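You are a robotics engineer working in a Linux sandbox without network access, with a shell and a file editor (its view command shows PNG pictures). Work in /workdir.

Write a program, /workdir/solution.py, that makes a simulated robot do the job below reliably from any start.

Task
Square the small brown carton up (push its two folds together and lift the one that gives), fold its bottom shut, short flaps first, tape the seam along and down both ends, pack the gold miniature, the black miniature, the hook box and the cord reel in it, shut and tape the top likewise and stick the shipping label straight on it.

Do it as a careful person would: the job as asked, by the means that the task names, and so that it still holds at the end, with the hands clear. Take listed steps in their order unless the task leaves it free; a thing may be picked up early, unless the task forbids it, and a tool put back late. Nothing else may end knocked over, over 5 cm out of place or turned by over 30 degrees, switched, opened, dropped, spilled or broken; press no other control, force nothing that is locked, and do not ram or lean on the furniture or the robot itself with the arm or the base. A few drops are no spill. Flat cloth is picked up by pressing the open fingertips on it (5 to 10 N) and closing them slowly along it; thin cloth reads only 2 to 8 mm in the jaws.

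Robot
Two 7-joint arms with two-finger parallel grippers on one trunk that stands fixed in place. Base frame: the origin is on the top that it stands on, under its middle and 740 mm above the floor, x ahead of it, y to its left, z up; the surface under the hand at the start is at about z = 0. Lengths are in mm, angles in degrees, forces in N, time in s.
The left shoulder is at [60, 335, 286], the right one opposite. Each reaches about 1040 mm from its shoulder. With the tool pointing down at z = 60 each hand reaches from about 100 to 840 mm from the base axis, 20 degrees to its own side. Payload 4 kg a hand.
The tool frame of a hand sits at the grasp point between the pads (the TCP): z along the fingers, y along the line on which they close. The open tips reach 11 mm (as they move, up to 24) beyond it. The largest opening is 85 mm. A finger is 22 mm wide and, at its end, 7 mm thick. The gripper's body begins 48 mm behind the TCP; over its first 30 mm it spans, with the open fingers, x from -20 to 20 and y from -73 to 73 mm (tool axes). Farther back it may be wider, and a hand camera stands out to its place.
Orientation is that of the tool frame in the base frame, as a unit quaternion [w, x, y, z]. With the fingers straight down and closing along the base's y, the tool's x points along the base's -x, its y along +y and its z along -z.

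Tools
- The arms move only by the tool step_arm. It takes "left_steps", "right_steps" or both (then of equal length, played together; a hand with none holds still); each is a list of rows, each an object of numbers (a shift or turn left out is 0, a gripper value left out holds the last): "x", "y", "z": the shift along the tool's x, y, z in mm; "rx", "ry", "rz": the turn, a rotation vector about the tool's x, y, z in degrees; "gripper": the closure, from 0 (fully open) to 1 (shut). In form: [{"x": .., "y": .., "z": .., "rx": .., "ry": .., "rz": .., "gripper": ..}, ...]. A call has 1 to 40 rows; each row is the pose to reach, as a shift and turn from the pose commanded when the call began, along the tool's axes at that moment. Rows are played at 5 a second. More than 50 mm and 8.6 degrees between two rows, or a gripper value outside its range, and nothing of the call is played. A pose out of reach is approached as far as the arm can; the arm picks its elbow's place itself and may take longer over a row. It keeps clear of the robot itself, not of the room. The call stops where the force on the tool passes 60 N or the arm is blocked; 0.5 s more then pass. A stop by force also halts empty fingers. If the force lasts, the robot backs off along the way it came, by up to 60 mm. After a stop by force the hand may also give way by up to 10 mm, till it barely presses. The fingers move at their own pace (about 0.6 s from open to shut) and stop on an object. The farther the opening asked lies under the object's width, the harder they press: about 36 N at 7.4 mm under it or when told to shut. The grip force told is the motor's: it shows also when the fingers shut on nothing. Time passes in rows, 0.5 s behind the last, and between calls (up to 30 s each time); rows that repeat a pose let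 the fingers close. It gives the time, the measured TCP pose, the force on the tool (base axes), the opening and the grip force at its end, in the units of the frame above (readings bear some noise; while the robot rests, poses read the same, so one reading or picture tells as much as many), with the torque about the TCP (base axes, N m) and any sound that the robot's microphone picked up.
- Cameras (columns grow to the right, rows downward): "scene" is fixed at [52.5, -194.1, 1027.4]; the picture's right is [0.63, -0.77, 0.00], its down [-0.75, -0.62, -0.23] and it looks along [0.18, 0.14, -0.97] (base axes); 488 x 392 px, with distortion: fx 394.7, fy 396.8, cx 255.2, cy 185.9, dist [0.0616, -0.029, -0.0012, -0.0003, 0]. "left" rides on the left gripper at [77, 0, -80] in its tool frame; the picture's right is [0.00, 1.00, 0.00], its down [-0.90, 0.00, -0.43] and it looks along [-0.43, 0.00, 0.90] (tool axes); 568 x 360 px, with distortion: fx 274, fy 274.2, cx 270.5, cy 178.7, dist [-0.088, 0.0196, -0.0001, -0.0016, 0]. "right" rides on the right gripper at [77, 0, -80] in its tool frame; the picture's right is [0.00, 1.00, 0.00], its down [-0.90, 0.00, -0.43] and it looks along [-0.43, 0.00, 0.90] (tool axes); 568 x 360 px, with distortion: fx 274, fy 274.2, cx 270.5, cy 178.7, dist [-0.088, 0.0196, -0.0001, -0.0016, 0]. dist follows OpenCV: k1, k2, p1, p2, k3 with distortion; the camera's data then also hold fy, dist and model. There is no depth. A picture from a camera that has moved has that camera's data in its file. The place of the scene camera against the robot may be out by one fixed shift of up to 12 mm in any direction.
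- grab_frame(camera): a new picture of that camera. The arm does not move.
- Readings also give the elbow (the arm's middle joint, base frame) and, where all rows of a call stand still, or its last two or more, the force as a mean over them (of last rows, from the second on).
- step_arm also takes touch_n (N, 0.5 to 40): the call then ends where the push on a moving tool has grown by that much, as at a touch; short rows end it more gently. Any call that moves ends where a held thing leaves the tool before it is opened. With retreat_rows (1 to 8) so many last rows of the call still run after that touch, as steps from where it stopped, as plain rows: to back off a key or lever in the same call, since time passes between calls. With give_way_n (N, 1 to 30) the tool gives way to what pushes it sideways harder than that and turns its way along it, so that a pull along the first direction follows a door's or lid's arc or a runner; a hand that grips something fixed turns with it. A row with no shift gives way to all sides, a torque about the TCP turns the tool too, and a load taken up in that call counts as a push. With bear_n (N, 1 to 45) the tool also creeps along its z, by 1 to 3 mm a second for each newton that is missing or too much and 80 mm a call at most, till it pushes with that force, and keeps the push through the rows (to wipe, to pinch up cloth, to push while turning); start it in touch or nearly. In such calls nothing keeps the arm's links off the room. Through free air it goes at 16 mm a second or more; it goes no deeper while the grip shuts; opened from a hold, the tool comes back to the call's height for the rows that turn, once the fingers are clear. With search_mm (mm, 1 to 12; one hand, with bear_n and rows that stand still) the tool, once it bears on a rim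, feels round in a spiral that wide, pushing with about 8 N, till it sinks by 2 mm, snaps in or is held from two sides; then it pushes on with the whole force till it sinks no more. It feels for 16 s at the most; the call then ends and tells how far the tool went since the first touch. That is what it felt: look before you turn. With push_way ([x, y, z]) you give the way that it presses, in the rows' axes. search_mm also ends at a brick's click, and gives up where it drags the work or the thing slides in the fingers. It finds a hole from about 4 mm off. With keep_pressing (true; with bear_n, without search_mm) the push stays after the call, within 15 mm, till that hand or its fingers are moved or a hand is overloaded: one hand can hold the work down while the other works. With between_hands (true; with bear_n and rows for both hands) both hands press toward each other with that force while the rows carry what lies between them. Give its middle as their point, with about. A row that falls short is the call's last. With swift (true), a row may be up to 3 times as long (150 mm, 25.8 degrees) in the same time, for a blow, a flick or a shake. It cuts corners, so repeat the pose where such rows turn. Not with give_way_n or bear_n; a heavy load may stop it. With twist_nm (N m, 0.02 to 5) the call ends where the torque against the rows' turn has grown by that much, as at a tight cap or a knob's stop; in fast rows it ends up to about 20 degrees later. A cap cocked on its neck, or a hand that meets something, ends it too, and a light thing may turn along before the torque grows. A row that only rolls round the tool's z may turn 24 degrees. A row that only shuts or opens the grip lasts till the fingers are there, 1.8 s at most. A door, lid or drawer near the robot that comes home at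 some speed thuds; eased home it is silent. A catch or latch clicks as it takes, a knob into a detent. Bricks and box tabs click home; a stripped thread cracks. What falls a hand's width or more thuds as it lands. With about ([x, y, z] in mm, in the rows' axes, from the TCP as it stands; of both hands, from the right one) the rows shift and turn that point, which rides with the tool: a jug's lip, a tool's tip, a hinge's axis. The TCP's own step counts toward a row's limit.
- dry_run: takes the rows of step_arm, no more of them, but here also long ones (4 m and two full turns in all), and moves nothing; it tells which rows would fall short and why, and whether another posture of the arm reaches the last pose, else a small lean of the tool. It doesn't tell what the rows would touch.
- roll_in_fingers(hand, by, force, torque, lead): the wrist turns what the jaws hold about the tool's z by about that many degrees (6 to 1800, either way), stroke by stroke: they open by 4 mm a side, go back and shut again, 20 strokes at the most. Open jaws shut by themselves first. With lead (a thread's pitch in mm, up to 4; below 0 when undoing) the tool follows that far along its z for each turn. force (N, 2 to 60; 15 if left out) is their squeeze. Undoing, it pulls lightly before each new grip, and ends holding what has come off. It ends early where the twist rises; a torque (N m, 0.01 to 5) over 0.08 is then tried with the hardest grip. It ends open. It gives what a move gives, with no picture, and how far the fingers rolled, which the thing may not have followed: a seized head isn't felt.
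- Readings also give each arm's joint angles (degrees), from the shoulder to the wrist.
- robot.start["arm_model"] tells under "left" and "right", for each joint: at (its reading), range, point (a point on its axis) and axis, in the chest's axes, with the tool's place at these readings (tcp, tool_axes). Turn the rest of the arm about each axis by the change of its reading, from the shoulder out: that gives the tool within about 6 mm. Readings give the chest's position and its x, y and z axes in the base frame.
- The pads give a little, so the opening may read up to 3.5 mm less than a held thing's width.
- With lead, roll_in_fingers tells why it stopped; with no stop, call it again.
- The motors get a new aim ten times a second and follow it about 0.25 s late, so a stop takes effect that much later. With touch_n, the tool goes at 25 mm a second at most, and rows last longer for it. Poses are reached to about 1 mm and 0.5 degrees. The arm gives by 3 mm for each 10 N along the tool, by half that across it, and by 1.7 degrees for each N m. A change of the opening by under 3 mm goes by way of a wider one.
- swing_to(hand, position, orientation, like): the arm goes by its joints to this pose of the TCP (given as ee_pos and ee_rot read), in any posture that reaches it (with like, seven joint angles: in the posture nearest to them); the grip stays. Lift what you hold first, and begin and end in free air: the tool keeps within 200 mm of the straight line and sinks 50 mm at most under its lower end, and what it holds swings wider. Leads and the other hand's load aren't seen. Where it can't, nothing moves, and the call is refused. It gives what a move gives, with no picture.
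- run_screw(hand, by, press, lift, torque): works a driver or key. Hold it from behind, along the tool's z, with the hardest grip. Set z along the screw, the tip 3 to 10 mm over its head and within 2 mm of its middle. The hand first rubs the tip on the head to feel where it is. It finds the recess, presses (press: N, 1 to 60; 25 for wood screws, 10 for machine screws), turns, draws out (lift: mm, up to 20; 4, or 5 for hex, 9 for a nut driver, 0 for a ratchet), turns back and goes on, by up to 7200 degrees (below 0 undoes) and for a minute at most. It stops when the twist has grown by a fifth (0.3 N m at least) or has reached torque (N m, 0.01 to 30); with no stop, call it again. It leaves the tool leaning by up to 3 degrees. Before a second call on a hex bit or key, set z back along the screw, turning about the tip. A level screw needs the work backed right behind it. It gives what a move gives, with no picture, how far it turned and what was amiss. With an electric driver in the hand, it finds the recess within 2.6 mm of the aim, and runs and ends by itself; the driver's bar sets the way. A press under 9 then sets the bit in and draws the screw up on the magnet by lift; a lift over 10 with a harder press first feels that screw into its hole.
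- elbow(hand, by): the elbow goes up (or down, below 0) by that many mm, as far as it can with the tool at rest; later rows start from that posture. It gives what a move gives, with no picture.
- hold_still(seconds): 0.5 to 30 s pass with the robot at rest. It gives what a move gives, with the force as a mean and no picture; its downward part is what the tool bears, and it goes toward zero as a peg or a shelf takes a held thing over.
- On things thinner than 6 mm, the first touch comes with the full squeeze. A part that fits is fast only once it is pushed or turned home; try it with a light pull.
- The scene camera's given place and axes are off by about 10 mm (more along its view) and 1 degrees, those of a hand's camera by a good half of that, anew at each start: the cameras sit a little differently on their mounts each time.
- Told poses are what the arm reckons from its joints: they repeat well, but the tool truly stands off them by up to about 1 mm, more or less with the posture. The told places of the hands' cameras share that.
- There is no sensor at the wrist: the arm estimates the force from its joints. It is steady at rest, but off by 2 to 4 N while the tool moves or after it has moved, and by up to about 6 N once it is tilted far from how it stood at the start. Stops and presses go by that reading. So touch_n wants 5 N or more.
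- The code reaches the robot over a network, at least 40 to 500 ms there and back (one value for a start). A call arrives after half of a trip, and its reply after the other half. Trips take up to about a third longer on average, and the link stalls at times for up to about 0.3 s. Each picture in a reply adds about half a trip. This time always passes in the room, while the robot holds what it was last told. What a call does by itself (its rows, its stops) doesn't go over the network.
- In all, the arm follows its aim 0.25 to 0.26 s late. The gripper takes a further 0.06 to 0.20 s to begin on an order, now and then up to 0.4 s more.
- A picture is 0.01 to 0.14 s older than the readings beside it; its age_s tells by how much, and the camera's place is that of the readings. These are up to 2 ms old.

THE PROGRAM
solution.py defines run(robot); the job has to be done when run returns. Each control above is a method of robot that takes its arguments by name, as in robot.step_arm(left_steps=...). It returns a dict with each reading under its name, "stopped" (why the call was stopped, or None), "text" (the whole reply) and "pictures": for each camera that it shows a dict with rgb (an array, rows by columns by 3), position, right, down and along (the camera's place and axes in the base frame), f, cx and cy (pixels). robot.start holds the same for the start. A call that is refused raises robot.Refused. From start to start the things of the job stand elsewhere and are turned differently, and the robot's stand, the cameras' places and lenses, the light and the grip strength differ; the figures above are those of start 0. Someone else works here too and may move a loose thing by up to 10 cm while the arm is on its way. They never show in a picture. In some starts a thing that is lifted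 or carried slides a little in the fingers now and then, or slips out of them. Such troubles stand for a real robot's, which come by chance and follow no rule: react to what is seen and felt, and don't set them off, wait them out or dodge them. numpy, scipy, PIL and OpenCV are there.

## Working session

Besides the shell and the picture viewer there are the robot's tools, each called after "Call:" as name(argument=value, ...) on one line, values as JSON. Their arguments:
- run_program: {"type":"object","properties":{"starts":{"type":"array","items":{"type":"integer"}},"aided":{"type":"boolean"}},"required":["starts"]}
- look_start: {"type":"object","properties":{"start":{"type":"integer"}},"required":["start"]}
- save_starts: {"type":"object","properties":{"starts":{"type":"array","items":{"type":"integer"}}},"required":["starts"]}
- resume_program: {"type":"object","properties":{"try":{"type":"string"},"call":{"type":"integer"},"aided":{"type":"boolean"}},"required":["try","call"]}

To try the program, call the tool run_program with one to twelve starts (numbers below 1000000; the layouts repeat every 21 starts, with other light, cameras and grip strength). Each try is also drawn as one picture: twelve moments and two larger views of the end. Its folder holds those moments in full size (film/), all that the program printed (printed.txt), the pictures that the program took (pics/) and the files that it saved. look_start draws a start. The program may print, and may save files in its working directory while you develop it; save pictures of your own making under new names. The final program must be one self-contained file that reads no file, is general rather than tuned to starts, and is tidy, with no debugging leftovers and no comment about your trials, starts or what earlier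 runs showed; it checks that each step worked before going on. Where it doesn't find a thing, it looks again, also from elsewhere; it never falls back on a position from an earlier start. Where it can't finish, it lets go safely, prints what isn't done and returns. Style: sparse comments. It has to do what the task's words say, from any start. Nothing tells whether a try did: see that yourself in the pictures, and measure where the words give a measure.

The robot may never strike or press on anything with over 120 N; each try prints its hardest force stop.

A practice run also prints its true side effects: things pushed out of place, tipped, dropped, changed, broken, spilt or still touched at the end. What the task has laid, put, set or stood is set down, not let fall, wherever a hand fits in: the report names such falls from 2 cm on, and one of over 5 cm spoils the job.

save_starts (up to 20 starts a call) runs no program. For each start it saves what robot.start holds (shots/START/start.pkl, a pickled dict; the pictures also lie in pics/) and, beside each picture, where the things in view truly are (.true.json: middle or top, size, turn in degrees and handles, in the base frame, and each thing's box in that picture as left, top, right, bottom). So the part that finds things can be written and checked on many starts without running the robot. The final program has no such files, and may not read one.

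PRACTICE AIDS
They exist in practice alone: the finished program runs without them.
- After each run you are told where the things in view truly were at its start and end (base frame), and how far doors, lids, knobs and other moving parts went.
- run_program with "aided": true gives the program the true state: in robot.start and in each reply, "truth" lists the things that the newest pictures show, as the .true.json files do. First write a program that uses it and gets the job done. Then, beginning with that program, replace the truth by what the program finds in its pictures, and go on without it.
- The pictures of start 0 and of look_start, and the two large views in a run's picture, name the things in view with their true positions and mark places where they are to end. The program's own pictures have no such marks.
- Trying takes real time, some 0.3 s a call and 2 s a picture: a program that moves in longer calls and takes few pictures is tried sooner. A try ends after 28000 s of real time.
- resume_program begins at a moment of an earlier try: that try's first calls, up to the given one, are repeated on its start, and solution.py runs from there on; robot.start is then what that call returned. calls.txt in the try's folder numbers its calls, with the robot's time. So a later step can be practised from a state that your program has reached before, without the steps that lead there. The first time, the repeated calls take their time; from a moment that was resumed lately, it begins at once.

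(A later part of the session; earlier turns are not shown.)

```bash
cd /workdir && cat src/p1.py
```

```text
# ---------------------------------------------------------------- pictures

class View:
    """A picture of a hand camera. mount holds the camera's true turn and shift against its told place."""

    def __init__(self, picture, mount):
        self.rgb = np.asarray(picture['rgb'], np.uint8)
        self.K = np.array([[picture['f'], 0, picture['cx']], [0, picture.get('fy', picture['f']), picture['cy']], [0, 0, 1]])
        self.dist = V(*picture.get('dist', [0] * 5))
        self.told = V(*picture['position']), np.column_stack([picture[k] for k in ('right', 'down', 'along')])
        self.mount = mount
        self.hidden = np.zeros(self.rgb.shape[:2], np.uint8)
        self.maps = {}

    def logs(self):
        return np.log(cv2.GaussianBlur(np.float32(self.rgb), (0, 0), .8) + 4)

    def sort_colours(self, table):
        """table: the log colour of the table top as this camera sees it."""
        L = self.logs() - np.float32(table)
        red, light, blue = L[..., 0] - L[..., 1], L[..., 1], L[..., 2] - L[..., 1]
        green = (red < .085) & (red > -.15) & (blue > -.2) & (blue < .085)
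        if green.mean() > .05:
            light = light - np.median(light[green])
        glare = (light > .4) & (red > .04)
        self.tint = red, blue
        self.maps = {name: np.float32(m) for name, m in dict(
            table=green,
            card=(red > .17) & (red < .8) & (blue < -.03),
            yellow=(blue < -.56) & (red < .62) | glare & (blue < .03) & (red < .3) & (light > .42),
            dark=(light < -.08) & (red > .05) & (red < .3) & (blue > -.06) & (blue < .3),
            blue=blue > .3,
            white=(light > .25) & (blue > 0) & (red > .04) & (red < .25),
            red=(red > .72) & (blue > -.33)).items()}

    def sample(self, image, pixels, outside=0):
        at = np.float32(pixels).reshape(pixels.shape[0], -1, 2)
        return cv2.remap(image, at, None, cv2.INTER_LINEAR, borderValue=outside)

    def unseen(self, pixels):
        return self.sample(np.float32(self.hidden), pixels, 1) > .01

    def pose(self):
        p, R = self.told
        return p + R @ self.mount[3:], R @ rmat(self.mount[:3])

    def pixels(self, P):
        p, R = self.pose()
        Q = (P - p) @ R
        x, y = (Q[..., i] / np.maximum(Q[..., 2], 1) for i in (0, 1))
        k1, k2, p1, p2, k3 = self.dist
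        r = np.minimum(x * x + y * y, 2.2)
        s = 1 + r * (k1 + r * (k2 + r * k3))
        return np.stack([self.K[0, 0] * (x * s + 2 * p1 * x * y + p2 * (r + 2 * x * x)) + self.K[0, 2],
                         self.K[1, 1] * (y * s + p1 * (r + 2 * y * y) + 2 * p2 * x * y) + self.K[1, 2]], -1)

    def own_rays(self, pixels):
        xy = cv2.undistortPoints(np.float64(pixels).reshape(-1, 1, 2), self.K, self.dist)[:, 0]
        return unit(np.c_[xy, np.ones(len(xy))])

    def hide(self, balls):
        p, R = self.pose()
        for ball in balls:
            d = ball[:3] - p
            if d @ R[:, 2] > ball[3] + 5:
                A = frame(d, R[:, 0] + 1e-3)
                r = ball[3] / np.sqrt(max(1 - (ball[3] / np.linalg.norm(d)) ** 2, .1))
                t = np.linspace(0, 2 * np.pi, 12, endpoint=False)[:, None]
                rim = self.pixels(ball[:3] + r * (np.cos(t) * A[:, 0] + np.sin(t) * A[:, 1]))
                cv2.fillConvexPoly(self.hidden, cv2.convexHull(np.clip(rim, -3000, 3000).astype(np.int32)), 1)


def calibrate(views, mounts):
    """Finds the cameras' mounts from features that several views share; returns how many there were."""
    sift = cv2.SIFT_create(contrastThreshold=.012)
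    found = []
    for v in views:
        grey = cv2.cvtColor(v.rgb, cv2.COLOR_RGB2GRAY)
        keys, marks = sift.detectAndCompute(cv2.normalize(grey, None, 0, 255, cv2.NORM_MINMAX), 1 - v.hidden)
        # OpenCV's SIFT reports its points a quarter of a pixel too far right and down.
        found.append((v.own_rays(np.array([k.pt for k in keys]) - .25), marks))
    tracks = {}
    for i, j in combinations(range(len(views)), 2):
        (pi, Ri), (pj, Rj) = views[i].pose(), views[j].pose()
        a, b = found[i][0] @ Ri.T, found[j][0] @ Rj.T
        near = np.abs(unit(np.cross(a, pj - pi)) @ b.T) < .06
        cost = np.sqrt(np.maximum((found[i][1] ** 2).sum(1)[:, None] + (found[j][1] ** 2).sum(1) - 2 * found[i][1] @ found[j][1].T, 0))
        cost[~near] = 1e4
        two = np.partition(cost, 1, axis=1)
        for m, n in enumerate(cost.argmin(1)):
            if two[m, 0] < min(.7 * two[m, 1], 230) and cost[:, n].argmin() == m:
                track = tracks.setdefault((i, m), {(i, m)}) | tracks.setdefault((j, n), {(j, n)})
                tracks.update(dict.fromkeys(track, track))
    tracks = sorted({tuple(sorted(t)) for t in tracks.values() if len({i for i, _ in t}) == len(t)})
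    track, view = np.array([(k, i) for k, t in enumerate(tracks) for i, _ in t]).T
    rays = np.array([found[i][0][m] for t in tracks for i, m in t])
    prior = np.tile([.5, .5, .5, 4, 4, 4], len(mounts))

    def misses(x):
        for k, mount in enumerate(mounts):
            mount[:] = x[6 * k:6 * k + 6]
        p, R = (np.array(a)[view] for a in zip(*[v.pose() for v in views]))
        d = np.einsum('nij,nj->ni', R, rays)
        M = np.eye(3) - d[:, :, None] * d[:, None]
        A, B = np.tile(1e-9 * np.eye(3), (len(tracks), 1, 1)), np.zeros((len(tracks), 3, 1))
        np.add.at(A, track, M)
        np.add.at(B, track, M @ p[..., None])
        to = np.linalg.solve(A, B)[track, :, 0] - p
        return 274 * (unit(to) - d)

    x, good = np.zeros(len(prior)), np.ones(len(track), bool)
    for limit in (8, 2.5, 1.2, .9):
        bad = track[np.linalg.norm(misses(x), axis=1) > limit]
        good = ~np.isin(track, bad)
        x = least_squares(lambda x: np.r_[misses(x)[good].ravel(), .5 * x / prior], x, x_scale=prior,
                          loss='soft_l1', f_scale=limit / 4, diff_step=None, max_nfev=15).x
    misses(x)
    return len(set(track[good]))


def table_colour(views):
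    L = np.concatenate([v.logs()[v.hidden == 0][::7] for v in views])
    tint = L[:, [0, 2]] - L[:, 1:2]
    count, a, b = np.histogram2d(*tint.T, bins=(50, 60), range=((-.38, .12), (-.5, .1)))
    i, j = np.unravel_index(cv2.GaussianBlur(count, (0, 0), 2).argmax(), count.shape)
    return np.median(L[np.linalg.norm(tint - (a[i], b[j]), axis=1) < .06], axis=0)


def search(views, colour, size, z, centre, radius, yaws, step=3., against=None):
    """The best place for a level rectangle of that colour at height z, and its score (1 at most)."""
    n = int((radius + max(size) / 2 + 16) / step)
    u = np.arange(-n, n + 1) * step
    P = V(centre[0], centre[1], z) + u[:, None, None] * Y + u[None, :, None] * X
    votes, count, rim = 0, 0, 0
    for v in views:
        pixels = v.pixels(P)
        seen = np.float32(~v.unseen(pixels))
        hit = v.sample(v.maps[colour], pixels)
        votes = votes + seen * (hit - (v.sample(v.maps[against], pixels) if against else 1 - hit))
        rim, count = rim + seen * hit, count + seen
    votes, rim = (np.float32(m / np.maximum(count, min(len(views), 2) * .7)) for m in (votes, rim))
    inner, outer = (tuple(int(round((s + d) / step / 2 - .5)) * 2 + 1 for s in size[:2]) for d in (0, 8 * step))
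    best = -9, None
    for yaw in yaws:
        M = cv2.getRotationMatrix2D((n, n), float(yaw), 1)
        a, b = (cv2.warpAffine(m, M, m.shape) for m in (votes, rim))
        ring = (cv2.blur(b, outer) * np.prod(outer) - cv2.blur(b, inner) * np.prod(inner)) / (np.prod(outer) - np.prod(inner))
        score = np.where(np.hypot(u[:, None], u) <= radius, cv2.blur(a, inner) - .7 * ring, -9)
        j, i = np.unravel_index(score.argmax(), score.shape)
        if score[j, i] > best[0]:
            best = score[j, i], (ground(centre) + rot(Z, yaw) @ V(u[i], u[j], 0), yaw)
    return best[1] + (best[0],)


def oblong(length, width, x=0., y=0.):
    return np.array([(1, -1), (1, 1), (-1, 1), (-1, -1)]) * (length / 2, width / 2) + (x, y)


def circle(radius, x=0., y=0.):
    t = np.linspace(0, 2 * np.pi, 24, endpoint=False)
    return radius * 1.005 * np.c_[np.cos(t), np.sin(t)] + (x, y)


def contour(plan, low, high, eye, edges):
    """Points and directions along the outline of a prism seen from eye, all in the prism's frame."""
    A, B = plan, np.roll(plan, -1, 0)
    facing = (B - A)[:, 1] * (eye[0] - A[:, 0]) - (B - A)[:, 0] * (eye[1] - A[:, 1]) > 0
    lines = [(V(*a, low if f else high), V(*b, low if f else high)) for a, b, f in zip(A, B, facing)
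             if ('foot' if f else 'top') in edges]
    if high - low > 20 and 'side' in edges:
        lines += [(V(*a, low), V(*a, high)) for a, f, g in zip(A, facing, np.roll(facing, 1)) if f != g]
    points = [(a + (b - a) * t, unit(b - a)) for a, b in lines
              for t in np.linspace(0, 1, int(np.clip(np.linalg.norm(b - a) / 4, 1, 30)) + 2)[1:-1]]
    return np.array(points).reshape(-1, 2, 3).transpose(1, 0, 2)


def find_edges(view, colour, against, P, D, middle, span):
    """For outline points P with directions D: where the picture has the edge, its normal, whether found and seen."""
    at = view.pixels(P)
    normal = unit((view.pixels(P + D) - at) @ np.array([[0, 1], [-1, 0]]) + 1e-9)
    normal *= np.sign(((at - view.pixels(middle)) * normal).sum(1))[:, None]
    s = np.arange(-span - 5, span + 5.1, .5)
    pixels = at[:, None] + s[:, None] * normal[:, None]
    inside = view.sample(view.maps[colour], pixels)
    outside = view.sample(view.maps[against], pixels) if against else 1 - inside
    unseen = view.unseen(pixels)
    inside, outside = (cv2.blur(m * ~unseen, (5, 1)) for m in (inside, outside))
    rgb = view.sample(np.float32(view.rgb), pixels)
    slope = np.linalg.norm(np.roll(rgb, 1, 1) - np.roll(rgb, -1, 1), axis=2)
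    step = (np.roll(inside, 5, 1) * np.roll(outside, -5, 1))[:, 10:-10]
    k = (step * (1 + np.sqrt(slope[:, 10:-10])) * (1 - .3 * np.abs(s[10:-10]) / span)).argmax(1)
    rows = np.arange(len(P))[:, None]
    window = k[:, None] + 10 + np.arange(-3, 4)
    weight = slope[rows, window] ** 2 + 1e-6
    offset = (weight * s[window]).sum(1) / weight.sum(1)
    seen = ~unseen[:, len(s) // 2 - 6:len(s) // 2 + 7].any(1)
    return at + offset[:, None] * normal, normal, seen & (step[rows[:, 0], k] > .55), seen


def fit(views, parts, c, yaw, spans=(10, 5, 3), edges=('top', 'foot', 'side')):
    """Fits prisms (plan, low, high, colour, background) to the views: place, yaw and the share of the outline found."""
    x = V(c[0], c[1], yaw)
    for span in spans:
        found, total = [], 0
        c, R = ground(x), rot(Z, x[2])
        for v, (plan, low, high, colour, against) in product(views, parts):
            P, D = contour(plan, low, high, R.T @ (v.pose()[0] - c), edges)
            if len(P):
                middle = c + R @ V(*plan.mean(0), (low + high) / 2)
                at, normal, ok, seen = find_edges(v, colour, against, c + P @ R.T, D @ R.T, middle, span)
                found.append((v, P[ok], at[ok], normal[ok]))
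                total += seen.sum()
        if sum(len(f[1]) for f in found) < 12:
            return c, x[2], 0.

        def misses(y):
            return np.concatenate([((v.pixels(ground(y) + P @ rot(Z, y[2]).T) - at) * normal).sum(1) for v, P, at, normal in found])

        x0 = x
        x = least_squares(lambda y: np.r_[misses(y), .05 * (y - x0)], x, loss='cauchy', f_scale=span / 4).x
    return ground(x), x[2], (np.abs(misses(x)) < 1.5).sum() / total
```

```bash
cd /workdir && cat dev/lib0.py dev/j1.py
```

```text
import numpy as np, cv2, json, time
from scipy.spatial.transform import Rotation as Rot
np.set_printoptions(precision=1, suppress=True, linewidth=170)
X, Y, Z = np.eye(3)
HANDS = ('left', 'right')
def V(*a): return np.array(a, float)
def unit(v):
    v = np.asarray(v, float); return v / np.linalg.norm(v)
def qmat(q): return Rot.from_quat([q[1], q[2], q[3], q[0]]).as_matrix()
def mquat(R):
    x, y, z, w = Rot.from_matrix(R).as_quat(); return [float(w), float(x), float(y), float(z)]
def rot(axis, deg):
    x, y, z = unit(axis); a = np.radians(deg)
    K = np.array([[0, -z, y], [z, 0, -x], [-y, x, 0]])
    return np.eye(3) + np.sin(a) * K + (1 - np.cos(a)) * K @ K
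def rvec(R): return np.degrees(Rot.from_matrix(R).as_rotvec())
def rmat(v): return Rot.from_rotvec(np.radians(v)).as_matrix()
def frame(z, x):
    z = unit(z); x = np.asarray(x, float); x = unit(x - z * (x @ z))
    return np.column_stack([x, np.cross(z, x), z])
DOWN = np.diag([-1., 1, -1])
def camlook(target, dist, R):
    along = R @ np.array([-0.43, 0, 0.903])
    return np.asarray(target, float) - along * dist - R @ np.array([77, 0, -80.])

JP = np.array([[60, 330, 157.6], [60, 335.4, 285.9], [60, 341.8, 496.3], [60, 335.4, 706.6], [60, 329, 915], [60, 328.8, 1021], [60, 328.7, 1188.4], [60, 328.7, 1330.5]])
JA = np.array([-Z, Y, Z, Y, Z, Y, Z])
LO = V(-175, -126, -175, 2, -175, -117, -175); HI = V(175, 126, 175, 145, 175, 117, 175)
def fk(h, q):
    m = V(1, 1 if h == 'left' else -1, 1)
    P = JP * m; A = JA * m * m[1]
    R = np.eye(3); p = P[0]; pts = []; axes = []
    for j in range(7):
        pts.append(p); axes.append(R @ A[j]); R = R @ rot(A[j], q[j]); p = p + R @ (P[j + 1] - P[j])
    return p, R @ np.diag([-1., -1, 1]), np.array(pts), np.array(axes)
def ik(h, p, R, q, iters=50):
    q = np.array(q, float)
    for it in range(iters):
        p1, R1, pts, ax = fk(h, q)
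        e = np.r_[(p - p1) / 300, np.radians(rvec(R @ R1.T))]
        if np.abs(e).max() < 2e-4: break
        J = np.vstack([np.cross(ax, p1 - pts).T / 300, ax.T]); J[:, 2] = 0
        dq = J.T @ np.linalg.solve(J @ J.T + 3e-4 * np.eye(6), e)
        q += np.degrees(dq * min(1, 0.5 / (np.abs(dq).max() + 1e-9)))
        q[[0, 4, 6]] = (q[[0, 4, 6]] + 180) % 360 - 180
    return q, np.abs(e).max(), pts
def posture(h, p, R, q3=0, flip=False):
    w = p - R[:, 2] * 309.5 - JP[1] * V(1, 1 if h == 'left' else -1, 1)
    az = np.degrees(np.arctan2(w[1], w[0])) * (-1 if h == 'left' else 1)
    best = None
    for q5, q7 in ((0, 90), (0, -90), (70, 0), (-70, 0)):
        q, e, pts = ik(h, p, R, [az, 20, q3, 110, q5, 50, q7])
        if (abs(q[4]) > 90) != flip:
            q[4] -= 180 * np.sign(q[4]); q[5] *= -1; q[6] -= 180 * np.sign(q[6])
        sc = e * 1000 - min(np.minimum(q - LO, HI - q).min(), 25)
        if best is None or sc < best[0]: best = sc, q, e, pts
        if e < 1e-3: break
    return best[1:]

class SystemExit_(Exception): pass
class Bot:
    def __init__(s, robot):
        s.r = robot; s.last = robot.start; s.cmd = {}; s.grip = {}
        for h in HANDS: s.sync(h)
    def pose(s, h): return np.array(s.last[h + '_ee_pos'], float), qmat(s.last[h + '_ee_rot'])
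    def q(s, h): return s.last[h + '_joint angles']
    def force(s, h): return np.array(s.last[h + '_force'])
    def sync(s, h): s.cmd[h] = s.pose(h)
    def show(s, h, tag=''):
        l = s.last
        print(f"{l['time']:6.1f} {tag} {h[0]} p", s.pose(h)[0], 'd', s.pose(h)[0] - s.cmd[h][0], 'F', s.force(h),  'w', l[h + '_grip_width'], 'q', np.round(s.q(h)).astype(int), (l['stopped'] or '')[8:70], l.get('sound', ''))
    def swing(s, h, p, R, like=None, q3=0, flip=False):
        if like is None: like, e, pts = posture(h, np.array(p, float), R, q3, flip)
        try:
            q0 = np.array(s.q(h), float); n = int(np.ceil(np.abs(like - q0)[:6].max() / 50))
            for k in range(1, n):
                qk = q0 + (like - q0) * k / n; pk, Rk = fk(h, qk)[:2]
                s.last = s.r.swing_to(hand=h, position=[float(v) for v in pk], orientation=mquat(Rk), like=[float(v) for v in qk])
            s.last = s.r.swing_to(hand=h, position=[float(v) for v in p], orientation=mquat(R), like=[float(v) for v in like])
        except s.r.Refused as e:
            print('refused', e); raise SystemExit_()
        s.sync(h); s.show(h, 'swing'); return True
    def move(s, left=None, right=None, v=40, w=7.5, hold=0, **kw):
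        """left/right: list of (p, R[, grip]) waypoints; None entries keep."""
        ways = {h: ([x] if isinstance(x, tuple) else x) for h, x in (('left', left), ('right', right)) if x is not None}
        cur = {h: s.cmd[h] for h in ways}; seq = {h: [] for h in ways}
        for k in range(max(len(x) for x in ways.values())):
            n = 1; tg = {}
            for h in ways:
                t = ways[h][min(k, len(ways[h]) - 1)]
                p = cur[h][0] if t[0] is None else np.array(t[0], float); R = cur[h][1] if t[1] is None else t[1]
                r = rvec(cur[h][1].T @ R); tg[h] = p, R, r, (t[2] if len(t) > 2 else None)
                n = max(n, int(np.ceil(np.linalg.norm(p - cur[h][0]) / v - 1e-6)), int(np.ceil(np.linalg.norm(r) / w - 1e-6)))
            for h in ways:
                p, R, r, g = tg[h]
                for i in range(1, n + 1):
                    seq[h].append((cur[h][0] + (p - cur[h][0]) * i / n, cur[h][1] @ rmat(r * i / n), g))
                cur[h] = p, R
        for h in ways: seq[h] += [seq[h][-1]] * hold
        N = len(seq[next(iter(ways))])
        for a in range(0, N, 40):
          for again in range(4):
            args = {}
            for h in ways:
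                p0, R0 = s.cmd[h]; rows = []
                for p, R, g in seq[h][a:a + 40]:
                    d = R0.T @ (p - p0); r = rvec(R0.T @ R)
                    row = dict(zip(('x', 'y', 'z', 'rx', 'ry', 'rz'), map(float, np.r_[d, r])))
                    if g is not None: row['gripper'] = float(g)
                    rows.append(row)
                args[h + '_steps'] = rows
            s.last = s.r.step_arm(**args, **kw)
            if 'held thing left' in (s.last['stopped'] or '') and again < 3:
                k = int(s.last['stopped'].split()[2]); print('again', k)
                for h in ways: s.sync(h); seq[h] = seq[h][:a] + seq[h][a + k - 1:] + [seq[h][-1]] * (k - 1)
                continue
            for h in ways:
                if s.last['stopped'] or 'bear_n' in kw or 'give_way_n' in kw: s.sync(h)
                else: s.cmd[h] = seq[h][a:a + 40][-1][:2]
                s.show(h, 'move')
            if s.last['stopped'] and 'touch_n' not in kw: raise SystemExit_()
            if s.last['stopped']: return False
            if any(np.linalg.norm(s.pose(h)[0] - s.cmd[h][0]) > 22 for h in ways): print('SHORT', s.last['text'][:600]); raise SystemExit_()
            break
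        return True
    def snap(s, cam):
        r = s.r.grab_frame(camera=cam); return r
    def truth(s, r=None, key='carton'):
        r = r or s.last
        out = []
        for t in r.get('truth', []):
            if key in t['name'] and 'leaflet' not in t['name']:
                nm = t['name'].replace('small brown carton', '').strip() or 'body'
                if 'now' in t: out.append(f"{nm}={t['now']:.0f}")
                else: out.append(f"{nm}:{t.get('centre', t.get('top'))} yaw {t.get('yaw')} tilt {t.get('tilt')}")
        print('    T', '; '.join(sorted(out)))

_log = open('log.txt', 'w')
def print(*a):
    _log.write(' '.join(str(x) for x in a) + '\n'); _log.flush()
def tip(p, R, d=24.): return np.array(p, float) - R[:, 2] * d

def flat(r):
    t = [t for t in r['truth'] if t['name'].endswith('inside')][0]
    u = -rot(Z, t['yaw']) @ X; n = np.cross(u, Z)
    c = np.array(t['top']) + 45 * n - 95 * u; c[2] = 0
    return c, u, n

def rep(b, r=None, keys=('wall', 'flap')):
    r = r or b.last; out = []
    for t in r.get('truth', []):
        nm = t['name']
        if not nm.startswith('small brown'): continue
        nm = nm[19:]
        if nm == '': out.append(f"body {t['centre']} yaw {t['yaw']} tilt {t.get('tilt')}")
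        elif nm == 'inside': out.append(f"in {t['top']} {t['yaw']}")
        elif 'wall' in nm: out.append(f"{nm[0]}W={t['now']:.0f}")
        elif 'flap' in nm and abs(t['now']) > 1.5: out.append(f"{nm[0]}{nm.split()[1][0].upper()}={t['now']:.0f}")
    print('   T', ' '.join(sorted(out)))
def parts(r): return {t['name'][19:]: t for t in r['truth'] if t['name'].startswith('small brown')}

def lookat(cam, target, up):
    """tool pose whose camera sits at cam and looks at target; 'up' is the side the tool's x points to."""
    a = unit(np.asarray(target, float) - cam); R = frame(a, up) @ rot(Y, 25.46)
    return np.asarray(cam, float) - R @ V(77, 0, -80), R
def gunpose(roller, t, beta):
    s, c = np.sin(np.radians(beta)), np.cos(np.radians(beta))
    ex = -(c * t + s * Z); ez = np.cross(Z, t); G = np.column_stack([ex, np.cross(ez, ex), ez])
    return np.asarray(roller, float) - G @ V(141.5, -50.5, 0), G
GR = frame(V(1, 0, -1), X); GP = V(-52, -17, 0)
def ghand(c, G): return c + G @ GP, G @ GR

def run(robot):
    b = Bot(robot)
    try: job(robot, b)
    except SystemExit_: print('ABORT'); b.snap('scene')
def reach(w): return float(np.interp(w, [0, 20, 45, 65, 85], [24, 23.7, 21.5, 17.5, 11]))
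def touching(point, R, out, w=0.):
    """Pose at which the fingertips' foremost edge meets a surface at point; out is the surface's normal."""
    k = np.clip(R.T @ out / 0.06, -1, 1)
    return np.asarray(point, float) - R @ V(-11 * k[0], -(7 + w / 2) * k[1], reach(w)), R, 1 - w / 85
def rolling(point, R, out, w=0.):
    k = np.clip(R.T @ out / 0.06, -1, 1); off = R @ V(-11 * k[0], -(7 + w / 2) * k[1], 0); t = off - out * (off @ out)
    return touching(np.asarray(point, float) + t * np.linalg.norm(off) / max(np.linalg.norm(t), 1e-6), R, out, w)
def slerp(R0, R1, s): return R0 @ rmat(s * rvec(R0.T @ R1))
SIM = globals().get('SIM', False)
def tag(b, t):
    print('==', t)
    if SIM: b.r.tag = t
def tube(b, c, u, w, half=(95, 110, 145)):
    if SIM: b.r.carton = None if c is None else (c, np.column_stack([u, np.cross(w, u), w]), V(*half))
def drag(b):
    tag(b, 'drag')
    c, u, n = flat(b.r.start)
    def hands(c, u, n, gl, gr):
        RL = frame(-0.4 * n - Z, -u + 0.8 * n); RR = frame(-0.68 * n - Z, -u)
        return touching(c + u * (205 + gl) + 40 * n + 4 * Z, RL, u), (tip(c - u * (205 + 11 + gr) + 45 * n + 6 * Z, RR), RR, 1)
    up = lambda t, d: (t[0] + d * Z,) + t[1:]
    L, R = hands(c, u, n, 12, 10)
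    b.swing('left', *up(L, 130)[:2]); b.swing('right', *up(R, 130)[:2])
    b.move(left=(None, None, 1), right=(None, None, 1), hold=2)
    b.move(left=L, right=R, v=25)
    L, R = hands(c, u, n, -3.5, -3.5)
    b.move(left=L, right=R, v=5, hold=2)
    u1 = rot(Z, -27) @ Y; n1 = np.cross(u1, Z); c1 = V(102, -345, 0) + 205 * u1
    W = []
    for s in np.linspace(0, 1, 16)[1:]:
        uu = rot(Z, -27 * s) @ Y
        W.append(hands(c + (c1 - c) * s, uu, np.cross(uu, Z), -3.5, -3.5))
    b.move(left=[w[0] for w in W], right=[w[1] for w in W], hold=2)
    L, R = hands(c1, u1, n1, 15, 0)
    b.move(left=[L, up(L, 80)], right=R)
    if SIM: return c1, u1, n1
    r = b.snap('scene'); rep(b, r); return flat(r)
def square(b, c, u, n):
    tag(b, 'square')
    A = c + 205 * u + 20 * n
    RL = frame(-0.3 * u - Z, n)
    off = RL @ V(0, np.sign(RL[:, 1] @ u) * 22.5, 21)
    b.move(left=[(A + 15 * u + 80 * Z - off, RL, 0.47), (A + 15 * u + 12 * Z - off, RL)])
    b.move(left=(A + 15 * u - (-3 if SIM else 10) * Z - off, RL), touch_n=6, v=2)
    p = A - off; p[2] = b.pose('left')[0][2] + 1
    b.move(left=(p + 15 * u, RL))
    b.move(left=(p - (0 if SIM else 15) * u, RL), touch_n=8, v=2)
    pl, RL = b.cmd['left']; pr, RR = b.cmd['right']
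    C0 = pr + 24 * RR[:, 2] + 11 * u
    R1 = frame(-(0.56 * n - 0.40 * u + 0.72 * Z), -u)
    def pos(th):
        t = np.radians(th)
        F = np.interp(th, [0, 4, 10, 18, 33, 50, 70, 80], [22, 22, 15, 10, 7, 4, 2, 0]) / 1.2
        k = np.interp(th, [45, 80], [0, 1]); R = slerp(RR, R1, k)
        t1 = min(t, np.radians(80))
        P = C0 + u * (F / 2 + 220 * (1 - np.cos(t1))) + Z * 8 * k
        dz = np.interp(th, [20, 70], [0, 3])
        return (pl - F / 2 * u + (220 * np.sin(t) - dz) * Z + 220 * (np.cos(t) - np.cos(t1)) * u, RL), (P - R @ V(-11, 0, 24), R)
    b.move(left=pos(0)[0], right=pos(0)[1], hold=2, v=3)
    w = [pos(t) for t in np.arange(2, 81, 2)]
    b.move(left=[x[0] for x in w], right=[x[1] for x in w], hold=2); rep(b)
    c = c + (205 - 220 * np.cos(np.radians(80)) - 95) * u
    p = b.cmd['right'][0]
    b.move(right=[(p - 25 * u + 30 * Z, R1), (p - 50 * u + 250 * Z, R1)])
    tag(b, 'overbend')
    b.move(left=[pos(t)[0] for t in np.arange(84, 127, 3)], hold=2); rep(b)
    b.move(left=[pos(t)[0] for t in np.arange(123, 89, -3)], hold=2); rep(b)
    if not SIM: rep(b, b.snap('scene'))
    return c
def upend(b, c, u, n):
    tag(b, 'grasp')
    pl, RL = b.cmd['left']; R1 = b.cmd['right'][1]
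    s = np.sign(RL[:, 1] @ u); off = V(0, s * 22.5, 21.5); t0 = pl + RL @ off
    c = c + ((t0 - c) @ u - 97) * u; H = 160; hw = 97
    tube(b, c + 113 * Z, u, n)
    b.move(right=[touching(c - (hw + 25) * u + H * Z, R1, -u)])
    b.move(right=[touching(c - (hw + 1) * u + H * Z, R1, -u)], v=8)
    RH = frame(-u, n); RH2 = frame(-u + 0.1 * Z, n); W = []
    for k in np.linspace(0, 1, 11)[1:]:
        R = slerp(RL, RH2, k); W.append((t0 - R @ off - Z * 8 * k, R))
    W.append((c + (hw + 25) * u + H * Z, RH2)); W.append(touching(c + hw * u + H * Z, RH, u, 85))
    b.move(left=W, v=15, hold=2); rep(b)
    def hands(c, a, g, lift=0):
        Q = rot(u, a); P = c + Q @ ((H - 113) * Z)
        return touching(P + g * u, Q @ RH, u, 85), touching(P - g * u, R1, -u)
    L, R = hands(c + 113 * Z, 0, hw - 3)
    b.move(left=L, right=R, v=4, hold=2); rep(b)
    if not SIM: rep(b, b.snap('scene'))
    tag(b, 'turn'); tube(b, None, u, n)
    sg = np.sign((rot(u, 90) @ -n)[2]); W = []
    for a in [0] + list(np.arange(5, 91, 5)):
        t = np.radians(a); W.append(hands(c + (113 * np.cos(t) + 146 * np.sin(t) + 14) * Z, sg * a, hw - 3))
    b.move(left=[w[0] for w in W], right=[w[1] for w in W], hold=2); rep(b)
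    if not SIM: rep(b, b.snap('scene'))
    tube(b, c + 146 * Z, u, Z)
    L, R = hands(c + 145 * Z, sg * 90, hw - 3)
    b.move(left=L, right=R, v=4, hold=2); rep(b)
    return c


def yaw(b, c, u, n):
    tag(b, 'yaw'); c1 = V(240, -100, 0); turn = -np.degrees(np.arctan2(u[1], u[0]))
    L, R = b.cmd['left'], b.cmd['right']
    b.move(left=[(L[0] + 20 * u, L[1])], right=[(R[0] - 20 * u, R[1])], v=5); rep(b)
    def hands(c, Q, z, g): return (c + 95 * Q @ u + z * Z, Q @ frame(-Z, n), g), (c - 95 * Q @ u + z * Z, Q @ frame(-Z, -n), g)
    A = hands(c, np.eye(3), 345, 0.2)
    b.move(left=[(L[0] + 50 * u + 220 * Z, frame(-u - Z, u), 0.2)], right=[(R[0] - 40 * u + 190 * Z, R[1], 0.2)])
    b.swing('left', *A[0][:2]); b.swing('right', *A[1][:2])
    if not SIM: rep(b, b.snap('scene'))
    b.move(*hands(c, np.eye(3), 280, 0.2), v=25)
    b.move(*hands(c, np.eye(3), 280, 1), hold=3); rep(b)
    W = []; tube(b, None, u, n)
    for k in np.linspace(0, 1, 15)[1:]:
        W.append(hands(c + (c1 - c) * k, rot(Z, turn * k), 280 + 6 * min(1, 7 * k, 7 - 7 * k), 1))
    b.move(left=[w[0] for w in W], right=[w[1] for w in W], hold=2); rep(b)
    tube(b, c1 + 146 * Z, X, Z)
    b.move(*hands(c1, rot(Z, turn), 280, 0.5), hold=2); rep(b)
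    b.move(*hands(c1, rot(Z, turn), 345, 0.5), v=25)
    return c1
up = lambda t, d: (t[0] + d * Z,) + t[1:]
def onflap(hinge, o, a, R, r=62, gap=0, w=0):
    t = np.radians(a); out = o * np.cos(t) + Z * np.sin(t)
    return rolling(hinge + r * (Z * np.cos(t) - o * np.sin(t)) + (2 + gap) * out, R, out, w)
def lean(o, deg, x=None): return frame(-Z - np.tan(np.radians(deg)) * o, o if x is None else x)
def fold(b, c, H):
    tag(b, 'shorts')
    S = lambda s, a, **k: onflap(c + s * 110 * Y + 25 * X + (H - 3) * Z, s * Y, a, frame(-Z - 0.62 * s * Y - 0.2 * X, s * Y), r=58, **k)
    b.swing('left', *up(S(1, 0, gap=25), 80)[:2]); b.swing('right', *up(S(-1, 0, gap=25), 80)[:2])
    b.move(left=S(1, 0, gap=15), right=S(-1, 0, gap=15), v=20)
    A = np.arange(0, 96, 5)
    b.move(left=[S(1, a) for a in A], right=[S(-1, a) for a in A], v=8, hold=2); rep(b)
    b.move(left=[S(1, a) for a in np.arange(90, 30, -10)] + [up(S(1, 40), 80)]); rep(b)
    RS = lean(-X, 10, X); P = c - 25 * X + H * Z
    T = lambda y, z: touching(P + y * Y + z * Z, RS, Z, 85)
    b.swing('left', *T(30, 130)[:2])
    b.move(left=T(30, 60), hold=1); rep(b)
    b.move(left=[T(67.5 - 58 * np.sin(a), 58 * np.cos(a) - 2) for a in np.radians(np.arange(35, 101, 5))], v=10, hold=2); rep(b)
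    p, R = b.cmd['right']
    b.move(right=[(p + V(0, -40, 50), R), (p + V(30, -70, 150), R)]); rep(b)
    tag(b, 'longs'); yh = -80
    RL = frame(-V(-0.34, 0.34, 0.87), Z); RR = lean(X, 38, -Y)
    F = lambda a, **k: onflap(c + 95 * X - 78 * Y + H * Z, X, a, RR, r=58, **k)
    N = lambda a, **k: onflap(c - 95 * X + yh * Y + H * Z, -X, a, RL, **k)
    b.swing('right', *up(F(0, gap=25), 70)[:2])
    b.move(right=F(0, gap=15), v=20)
    for a0, a1 in ((0, 20), (20, 45), (45, 90)):
        b.move(right=[F(a) for a in np.arange(a0, a1 + 1, 5)], v=8, hold=2)
        if not SIM: rep(b, b.snap('scene'))
    b.move(right=F(90, gap=-4), hold=1); rep(b)
    b.move(left=[T(10, 20), T(20, 130)], v=25); rep(b)
    b.move(left=[up(N(0, gap=25), 70), N(0, gap=15)], v=25)
    for a0, a1 in ((0, 20), (20, 45), (45, 90)):
        b.move(left=[N(a) for a in np.arange(a0, a1 + 1, 5)], v=8, hold=2); rep(b)
    d = unit(V(1, 1, 0)); P = c + (yh + 31) * Y + (H + 2) * Z
    W = [touching(P - d * (85 - w) / 2 + 4 * Z, RL, Z, w) for w in (15, 30, 45, 60, 72, 85)]
    b.move(left=W + [touching(P - 4 * Z, RL, Z, 85)], v=6, hold=2); rep(b)
    p = b.cmd['right'][0]; b.move(right=[(p + V(25, 0, 30), RR), (p + V(50, -80, 130), RR)]); rep(b)
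    if not SIM: rep(b, b.snap('scene')); b.snap('left')
def fetch(b, c=V(130, -481, 29), yaw=5):
    tag(b, 'fetch')
    p, R = ghand(c, rot(Z, yaw))
    b.swing('right', V(250, -450, 330), frame(-Z, X))
    b.swing('right', p + 160 * Z, R, q3=-35)
    b.move(right=[(p + 100 * Z, R, 0.35), (p, R)], v=25, hold=1)
    b.move(right=(None, None, 1), hold=4)
    b.move(right=(p + 160 * Z, R), v=25)
    b.swing('right', V(250, -450, 330), frame(-Z, X))
def setq(b, l, r):
    if SIM: b.r.q['left'] = V(*l); b.r.q['right'] = V(*r); b.last = b.r.reply(); b.r.cmd = {h: b.pose(h) for h in HANDS}; b.sync('left'); b.sync('right')
def stow(b, c=V(130, -481, 29), yaw=5):
    tag(b, 'stow')
    p, R = ghand(c, rot(Z, yaw))
    b.swing('right', V(250, -450, 330), frame(-Z, X))
    b.swing('right', p + 160 * Z, R, q3=-35)
    b.move(right=[(p + 20 * Z, R)], v=25)
    b.move(right=[(p, R)], v=6, hold=2)
    b.move(right=(None, None, 0.35), hold=3)
    b.move(right=(p + 160 * Z, R), v=25)
    b.swing('right', V(250, -450, 330), frame(-Z, X))
def flip(b, c, c1, yaw0=0, sg=1, q3=0, p0=25):
    tag(b, 'flip'); hl = 114; HT = 199
    tube(b, c + 100 * Z, X, Z, (98, 114, 100))
    RP = frame(-Z - 0.45 * Y - 0.35 * X, Y)
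    def hands(c, zc, a, pitch, g, yw=0):
        Q0 = rot(Z, yw); Q = Q0 @ rot(Y, a); t = Q0 @ Y; P = lambda zg: c + zc * Z + Q @ ((zg - HT / 2) * Z)
        R = Q0 @ rot(X, -pitch) @ rot(Y, a) @ frame(Y, -Z)
        return touching(P(112) + g * t, Q0 @ RP, t), rolling(P(119) - g * t, R, -t, 85)
    L, R = hands(c, HT / 2, 0, p0, hl + 25, yaw0)
    b.swing('left', *up(L, 110)[:2]); b.swing('right', *up(R, 110)[:2], q3=q3)
    b.move(left=up(L, 110), right=up(R, 110), hold=2)
    b.move(left=L, right=R, v=25)
    b.move(*hands(c, HT / 2, 0, p0, hl + 2, yaw0), v=8, hold=1); rep(b)
    g = hl - 4
    b.move(*hands(c, HT / 2, 0, p0, g, yaw0), v=3, hold=2); rep(b)
    tube(b, None, X, Z); zc = 170
    W = [hands(c, HT / 2 + (zc - HT / 2) * k, 0, p0 * (1 - k), g, yaw0) for k in np.linspace(0, 1, 9)[1:]]
    b.move([w[0] for w in W], [w[1] for w in W], hold=1); rep(b)
    W = [hands(c + (c1 - c) * k, zc, sg * 180 * k, 0, g, yaw0 * (1 - k)) for k in np.linspace(0, 1, 31)[1:]]
    b.move([w[0] for w in W], [w[1] for w in W], hold=1); rep(b)
    if not SIM: rep(b, b.snap('scene'))
    W = [hands(c1, zc + (HT / 2 + 8 - zc) * k, sg * 180, 22 * k, g) for k in np.linspace(0, 1, 9)[1:]]
    b.move([w[0] for w in W], [w[1] for w in W], hold=1); rep(b)
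    tube(b, c1 + 100 * Z, X, Z, (98, 114, 100))
    b.move(*hands(c1, HT / 2 - 1, sg * 180, 22, g), v=3, hold=2); rep(b)
    L, R = hands(c1, HT / 2, sg * 180, 22, hl + 15)
    b.move(L, R, v=4); rep(b)
    b.move(up(L, 170), (R[0] + V(20, -40, 70), R[1]), v=25)
    b.swing('right', V(300, -400, 330), frame(-Z, X))
    if not SIM: rep(b, b.snap('scene'))
PARK = {'left': (V(300, 470, 300), frame(-Z, X)), 'right': (V(300, -400, 330), frame(-Z, X))}
def pack(b, c, T, first=0):
    tube(b, None, X, Z)
    plan = (('gold miniature', 24, 80, V(19.5, -45, 8), Y), ('black miniature', 24, 80, V(-19.5, -45, 8), Y), ('hook box', 45, 26, V(0, 55, 8), -Y), ('cord reel', 52, 37, V(0, 55, 34), -Y))
    todo = list(plan[first:])
    while todo:
        name, w, ht, at, cam = todo[0]
        tag(b, name); t = T[name]; d = rot(Z, t['yaw']) @ X
        zg = ht - 8 if ht == 80 else reach(w) + 3
        p = V(*t['centre'][:2], t.get('z0', 11) + zg); g = lambda w: 1 - w / 85
        h, o = HANDS if np.linalg.norm(p[:2] - (60, 335)) > 255 else HANDS[::-1]
        if np.linalg.norm(b.pose(o)[0] - PARK[o][0]) > 20: b.swing(o, *PARK[o])
        R = frame(-Z, t.get('cam', d * np.sign(d @ (p - V(60, 335, 0))))); mv = lambda x, **k: b.move(**{h: x}, **k)
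        b.swing(h, V(*p[:2], 320), R)
        mv([(p + 100 * Z, R, g(w + 22)), (p + 30 * Z, R), (p, R)], v=25, hold=1)
        mv((None, None, g(w - 8)), hold=3); print(b.last[h + '_grip_force'])
        if SIM: b.r.obs.pop(name)
        top = V(0, 0, 225 + zg)
        mv([(p + 15 * Z, R), (p * V(1, 1, 0) + top, R)], v=35)
        R = frame(-Z, cam); q = c + at + zg * Z; e = c + at * V(1, 1, 0) + top
        b.swing(h, e, R)
        if b.last['stopped'] or b.last[h + '_grip_width'] < w - 6 and not SIM:
            print('SLIP'); b.swing(h, *PARK[h]); T.update({t['name']: t for t in b.snap('scene')['truth']}); print(T[name]); continue
        todo.pop(0)
        mv((q + 12 * Z, R), v=25)
        mv((q - 0.5 * Z, R), v=4, hold=2)
        mv((None, None, g(w + 7)), hold=2)
        mv([(q + 40 * Z, R), (c + at * V(0.5, 1, 0) + 250 * Z, R)], v=25)
        if not SIM: r = b.snap(h); rep(b, r); print([(t['name'], t['centre'], t['yaw'], t.get('tilt')) for t in r['truth'] if t['name'] == name])

def topfold(b, c, H=101):
    fold(b, c, H)
def tape(b, c, t, H):
    tag(b, 'tape'); L = 114
    g = lambda a, z, be: ghand(*gunpose(c + t * a + (H + z) * Z, t, be))
    R = frame(-Z, X)
    b.move(right=[(V(335, -300, 400), R), (V(335, 20, 400), R)])
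    b.swing('right', *g(-L - 50, 30, 82), q3=-40)
    p, R = b.cmd['left']; b.move(left=(p - 4 * Z, R), right=g(-L - 25, -52, 82), v=20)
    def give():
        (p, R), (p1, R1) = b.cmd['right'], b.pose('right'); r = GR.T @ (V(141.5, -50.5, 0) - GP)
        print('   give', (p + R @ r - p1 - R1 @ r), 'tq', np.array(b.last['right_torque']) * 10)
    give()
    for a in (18, 12, 7, 3, 0):
        b.move(right=g(-L - a, -52, 82), v=3, hold=2); give()
    b.move(right=[g(-L, -12, 82), g(-L - 2, -5, 82)], v=6); give()
    b.move(right=[g(-L + 1 - 9 * np.cos(a), -2 + 9 * np.sin(a), 82) for a in np.radians([22, 45, 67, 90])] + [g(-100, 7, 80), g(-85, 7, 78)], v=4, hold=1); rep(b)
    RP = frame(-Z - 0.3 * Y, Y); P = c + V(-55, 60, H)
    b.move(left=[(p + V(-20, 0, 40), R), (p + V(-100, -10, 70), R)]); rep(b)
    b.move(left=[(p + V(-110, 100, 90), R), (p + V(-80, 280, 110), R)]); rep(b)
    b.move(right=[g(-40, 7, 70), g(40, 7, 55), g(95, 7, 40)], v=8, hold=1); rep(b)
    b.swing('left', *touching(P + 90 * Z, RP, Z)[:2])
    b.move(left=[touching(P + 40 * Z, RP, Z), touching(P + 10 * Z, RP, Z)], v=15)
    b.move(left=touching(P - 8 * Z, RP, Z), v=4, hold=2)
    b.move(right=[g(L - 8, 8, 22)] + [g(L + 11 * np.sin(a), -3 + 11 * np.cos(a), 20) for a in np.radians([0, 30, 60, 90])], v=4, w=4, hold=1)
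    b.move(right=[g(L + 11, -10, 20), g(L + 9, -14, 20), g(L + 7, -18, 20)], v=4, hold=1)
    b.move(right=g(L + 7, -52, 20), v=5, hold=1); rep(b)
    b.move(right=g(L + 8, -52, 50), w=4, hold=1)
    b.move(right=g(L + 10, -52, 58), w=3, hold=1)
    b.move(right=[g(L + 40, -52, 58), g(L + 70, 0, 45)], v=10)
    p, R = b.cmd['left']; b.move(left=[(p + 40 * Z, R, 0), (p + V(30, 100, 120), R)])

def pinch(P, yaw, p, h=-38):
    Q = rot(Z, yaw) @ rot(Y, p) @ rot(Z, h); R = frame(Q[:, 0], -Q[:, 1])
    return np.asarray(P, float) - 24 * R[:, 2], R
def lab(r): print('   L', [(t['centre'], t['yaw'], t.get('tilt'), t.get('size')) for t in r['truth'] if t['name'] == 'shipping label'])
```

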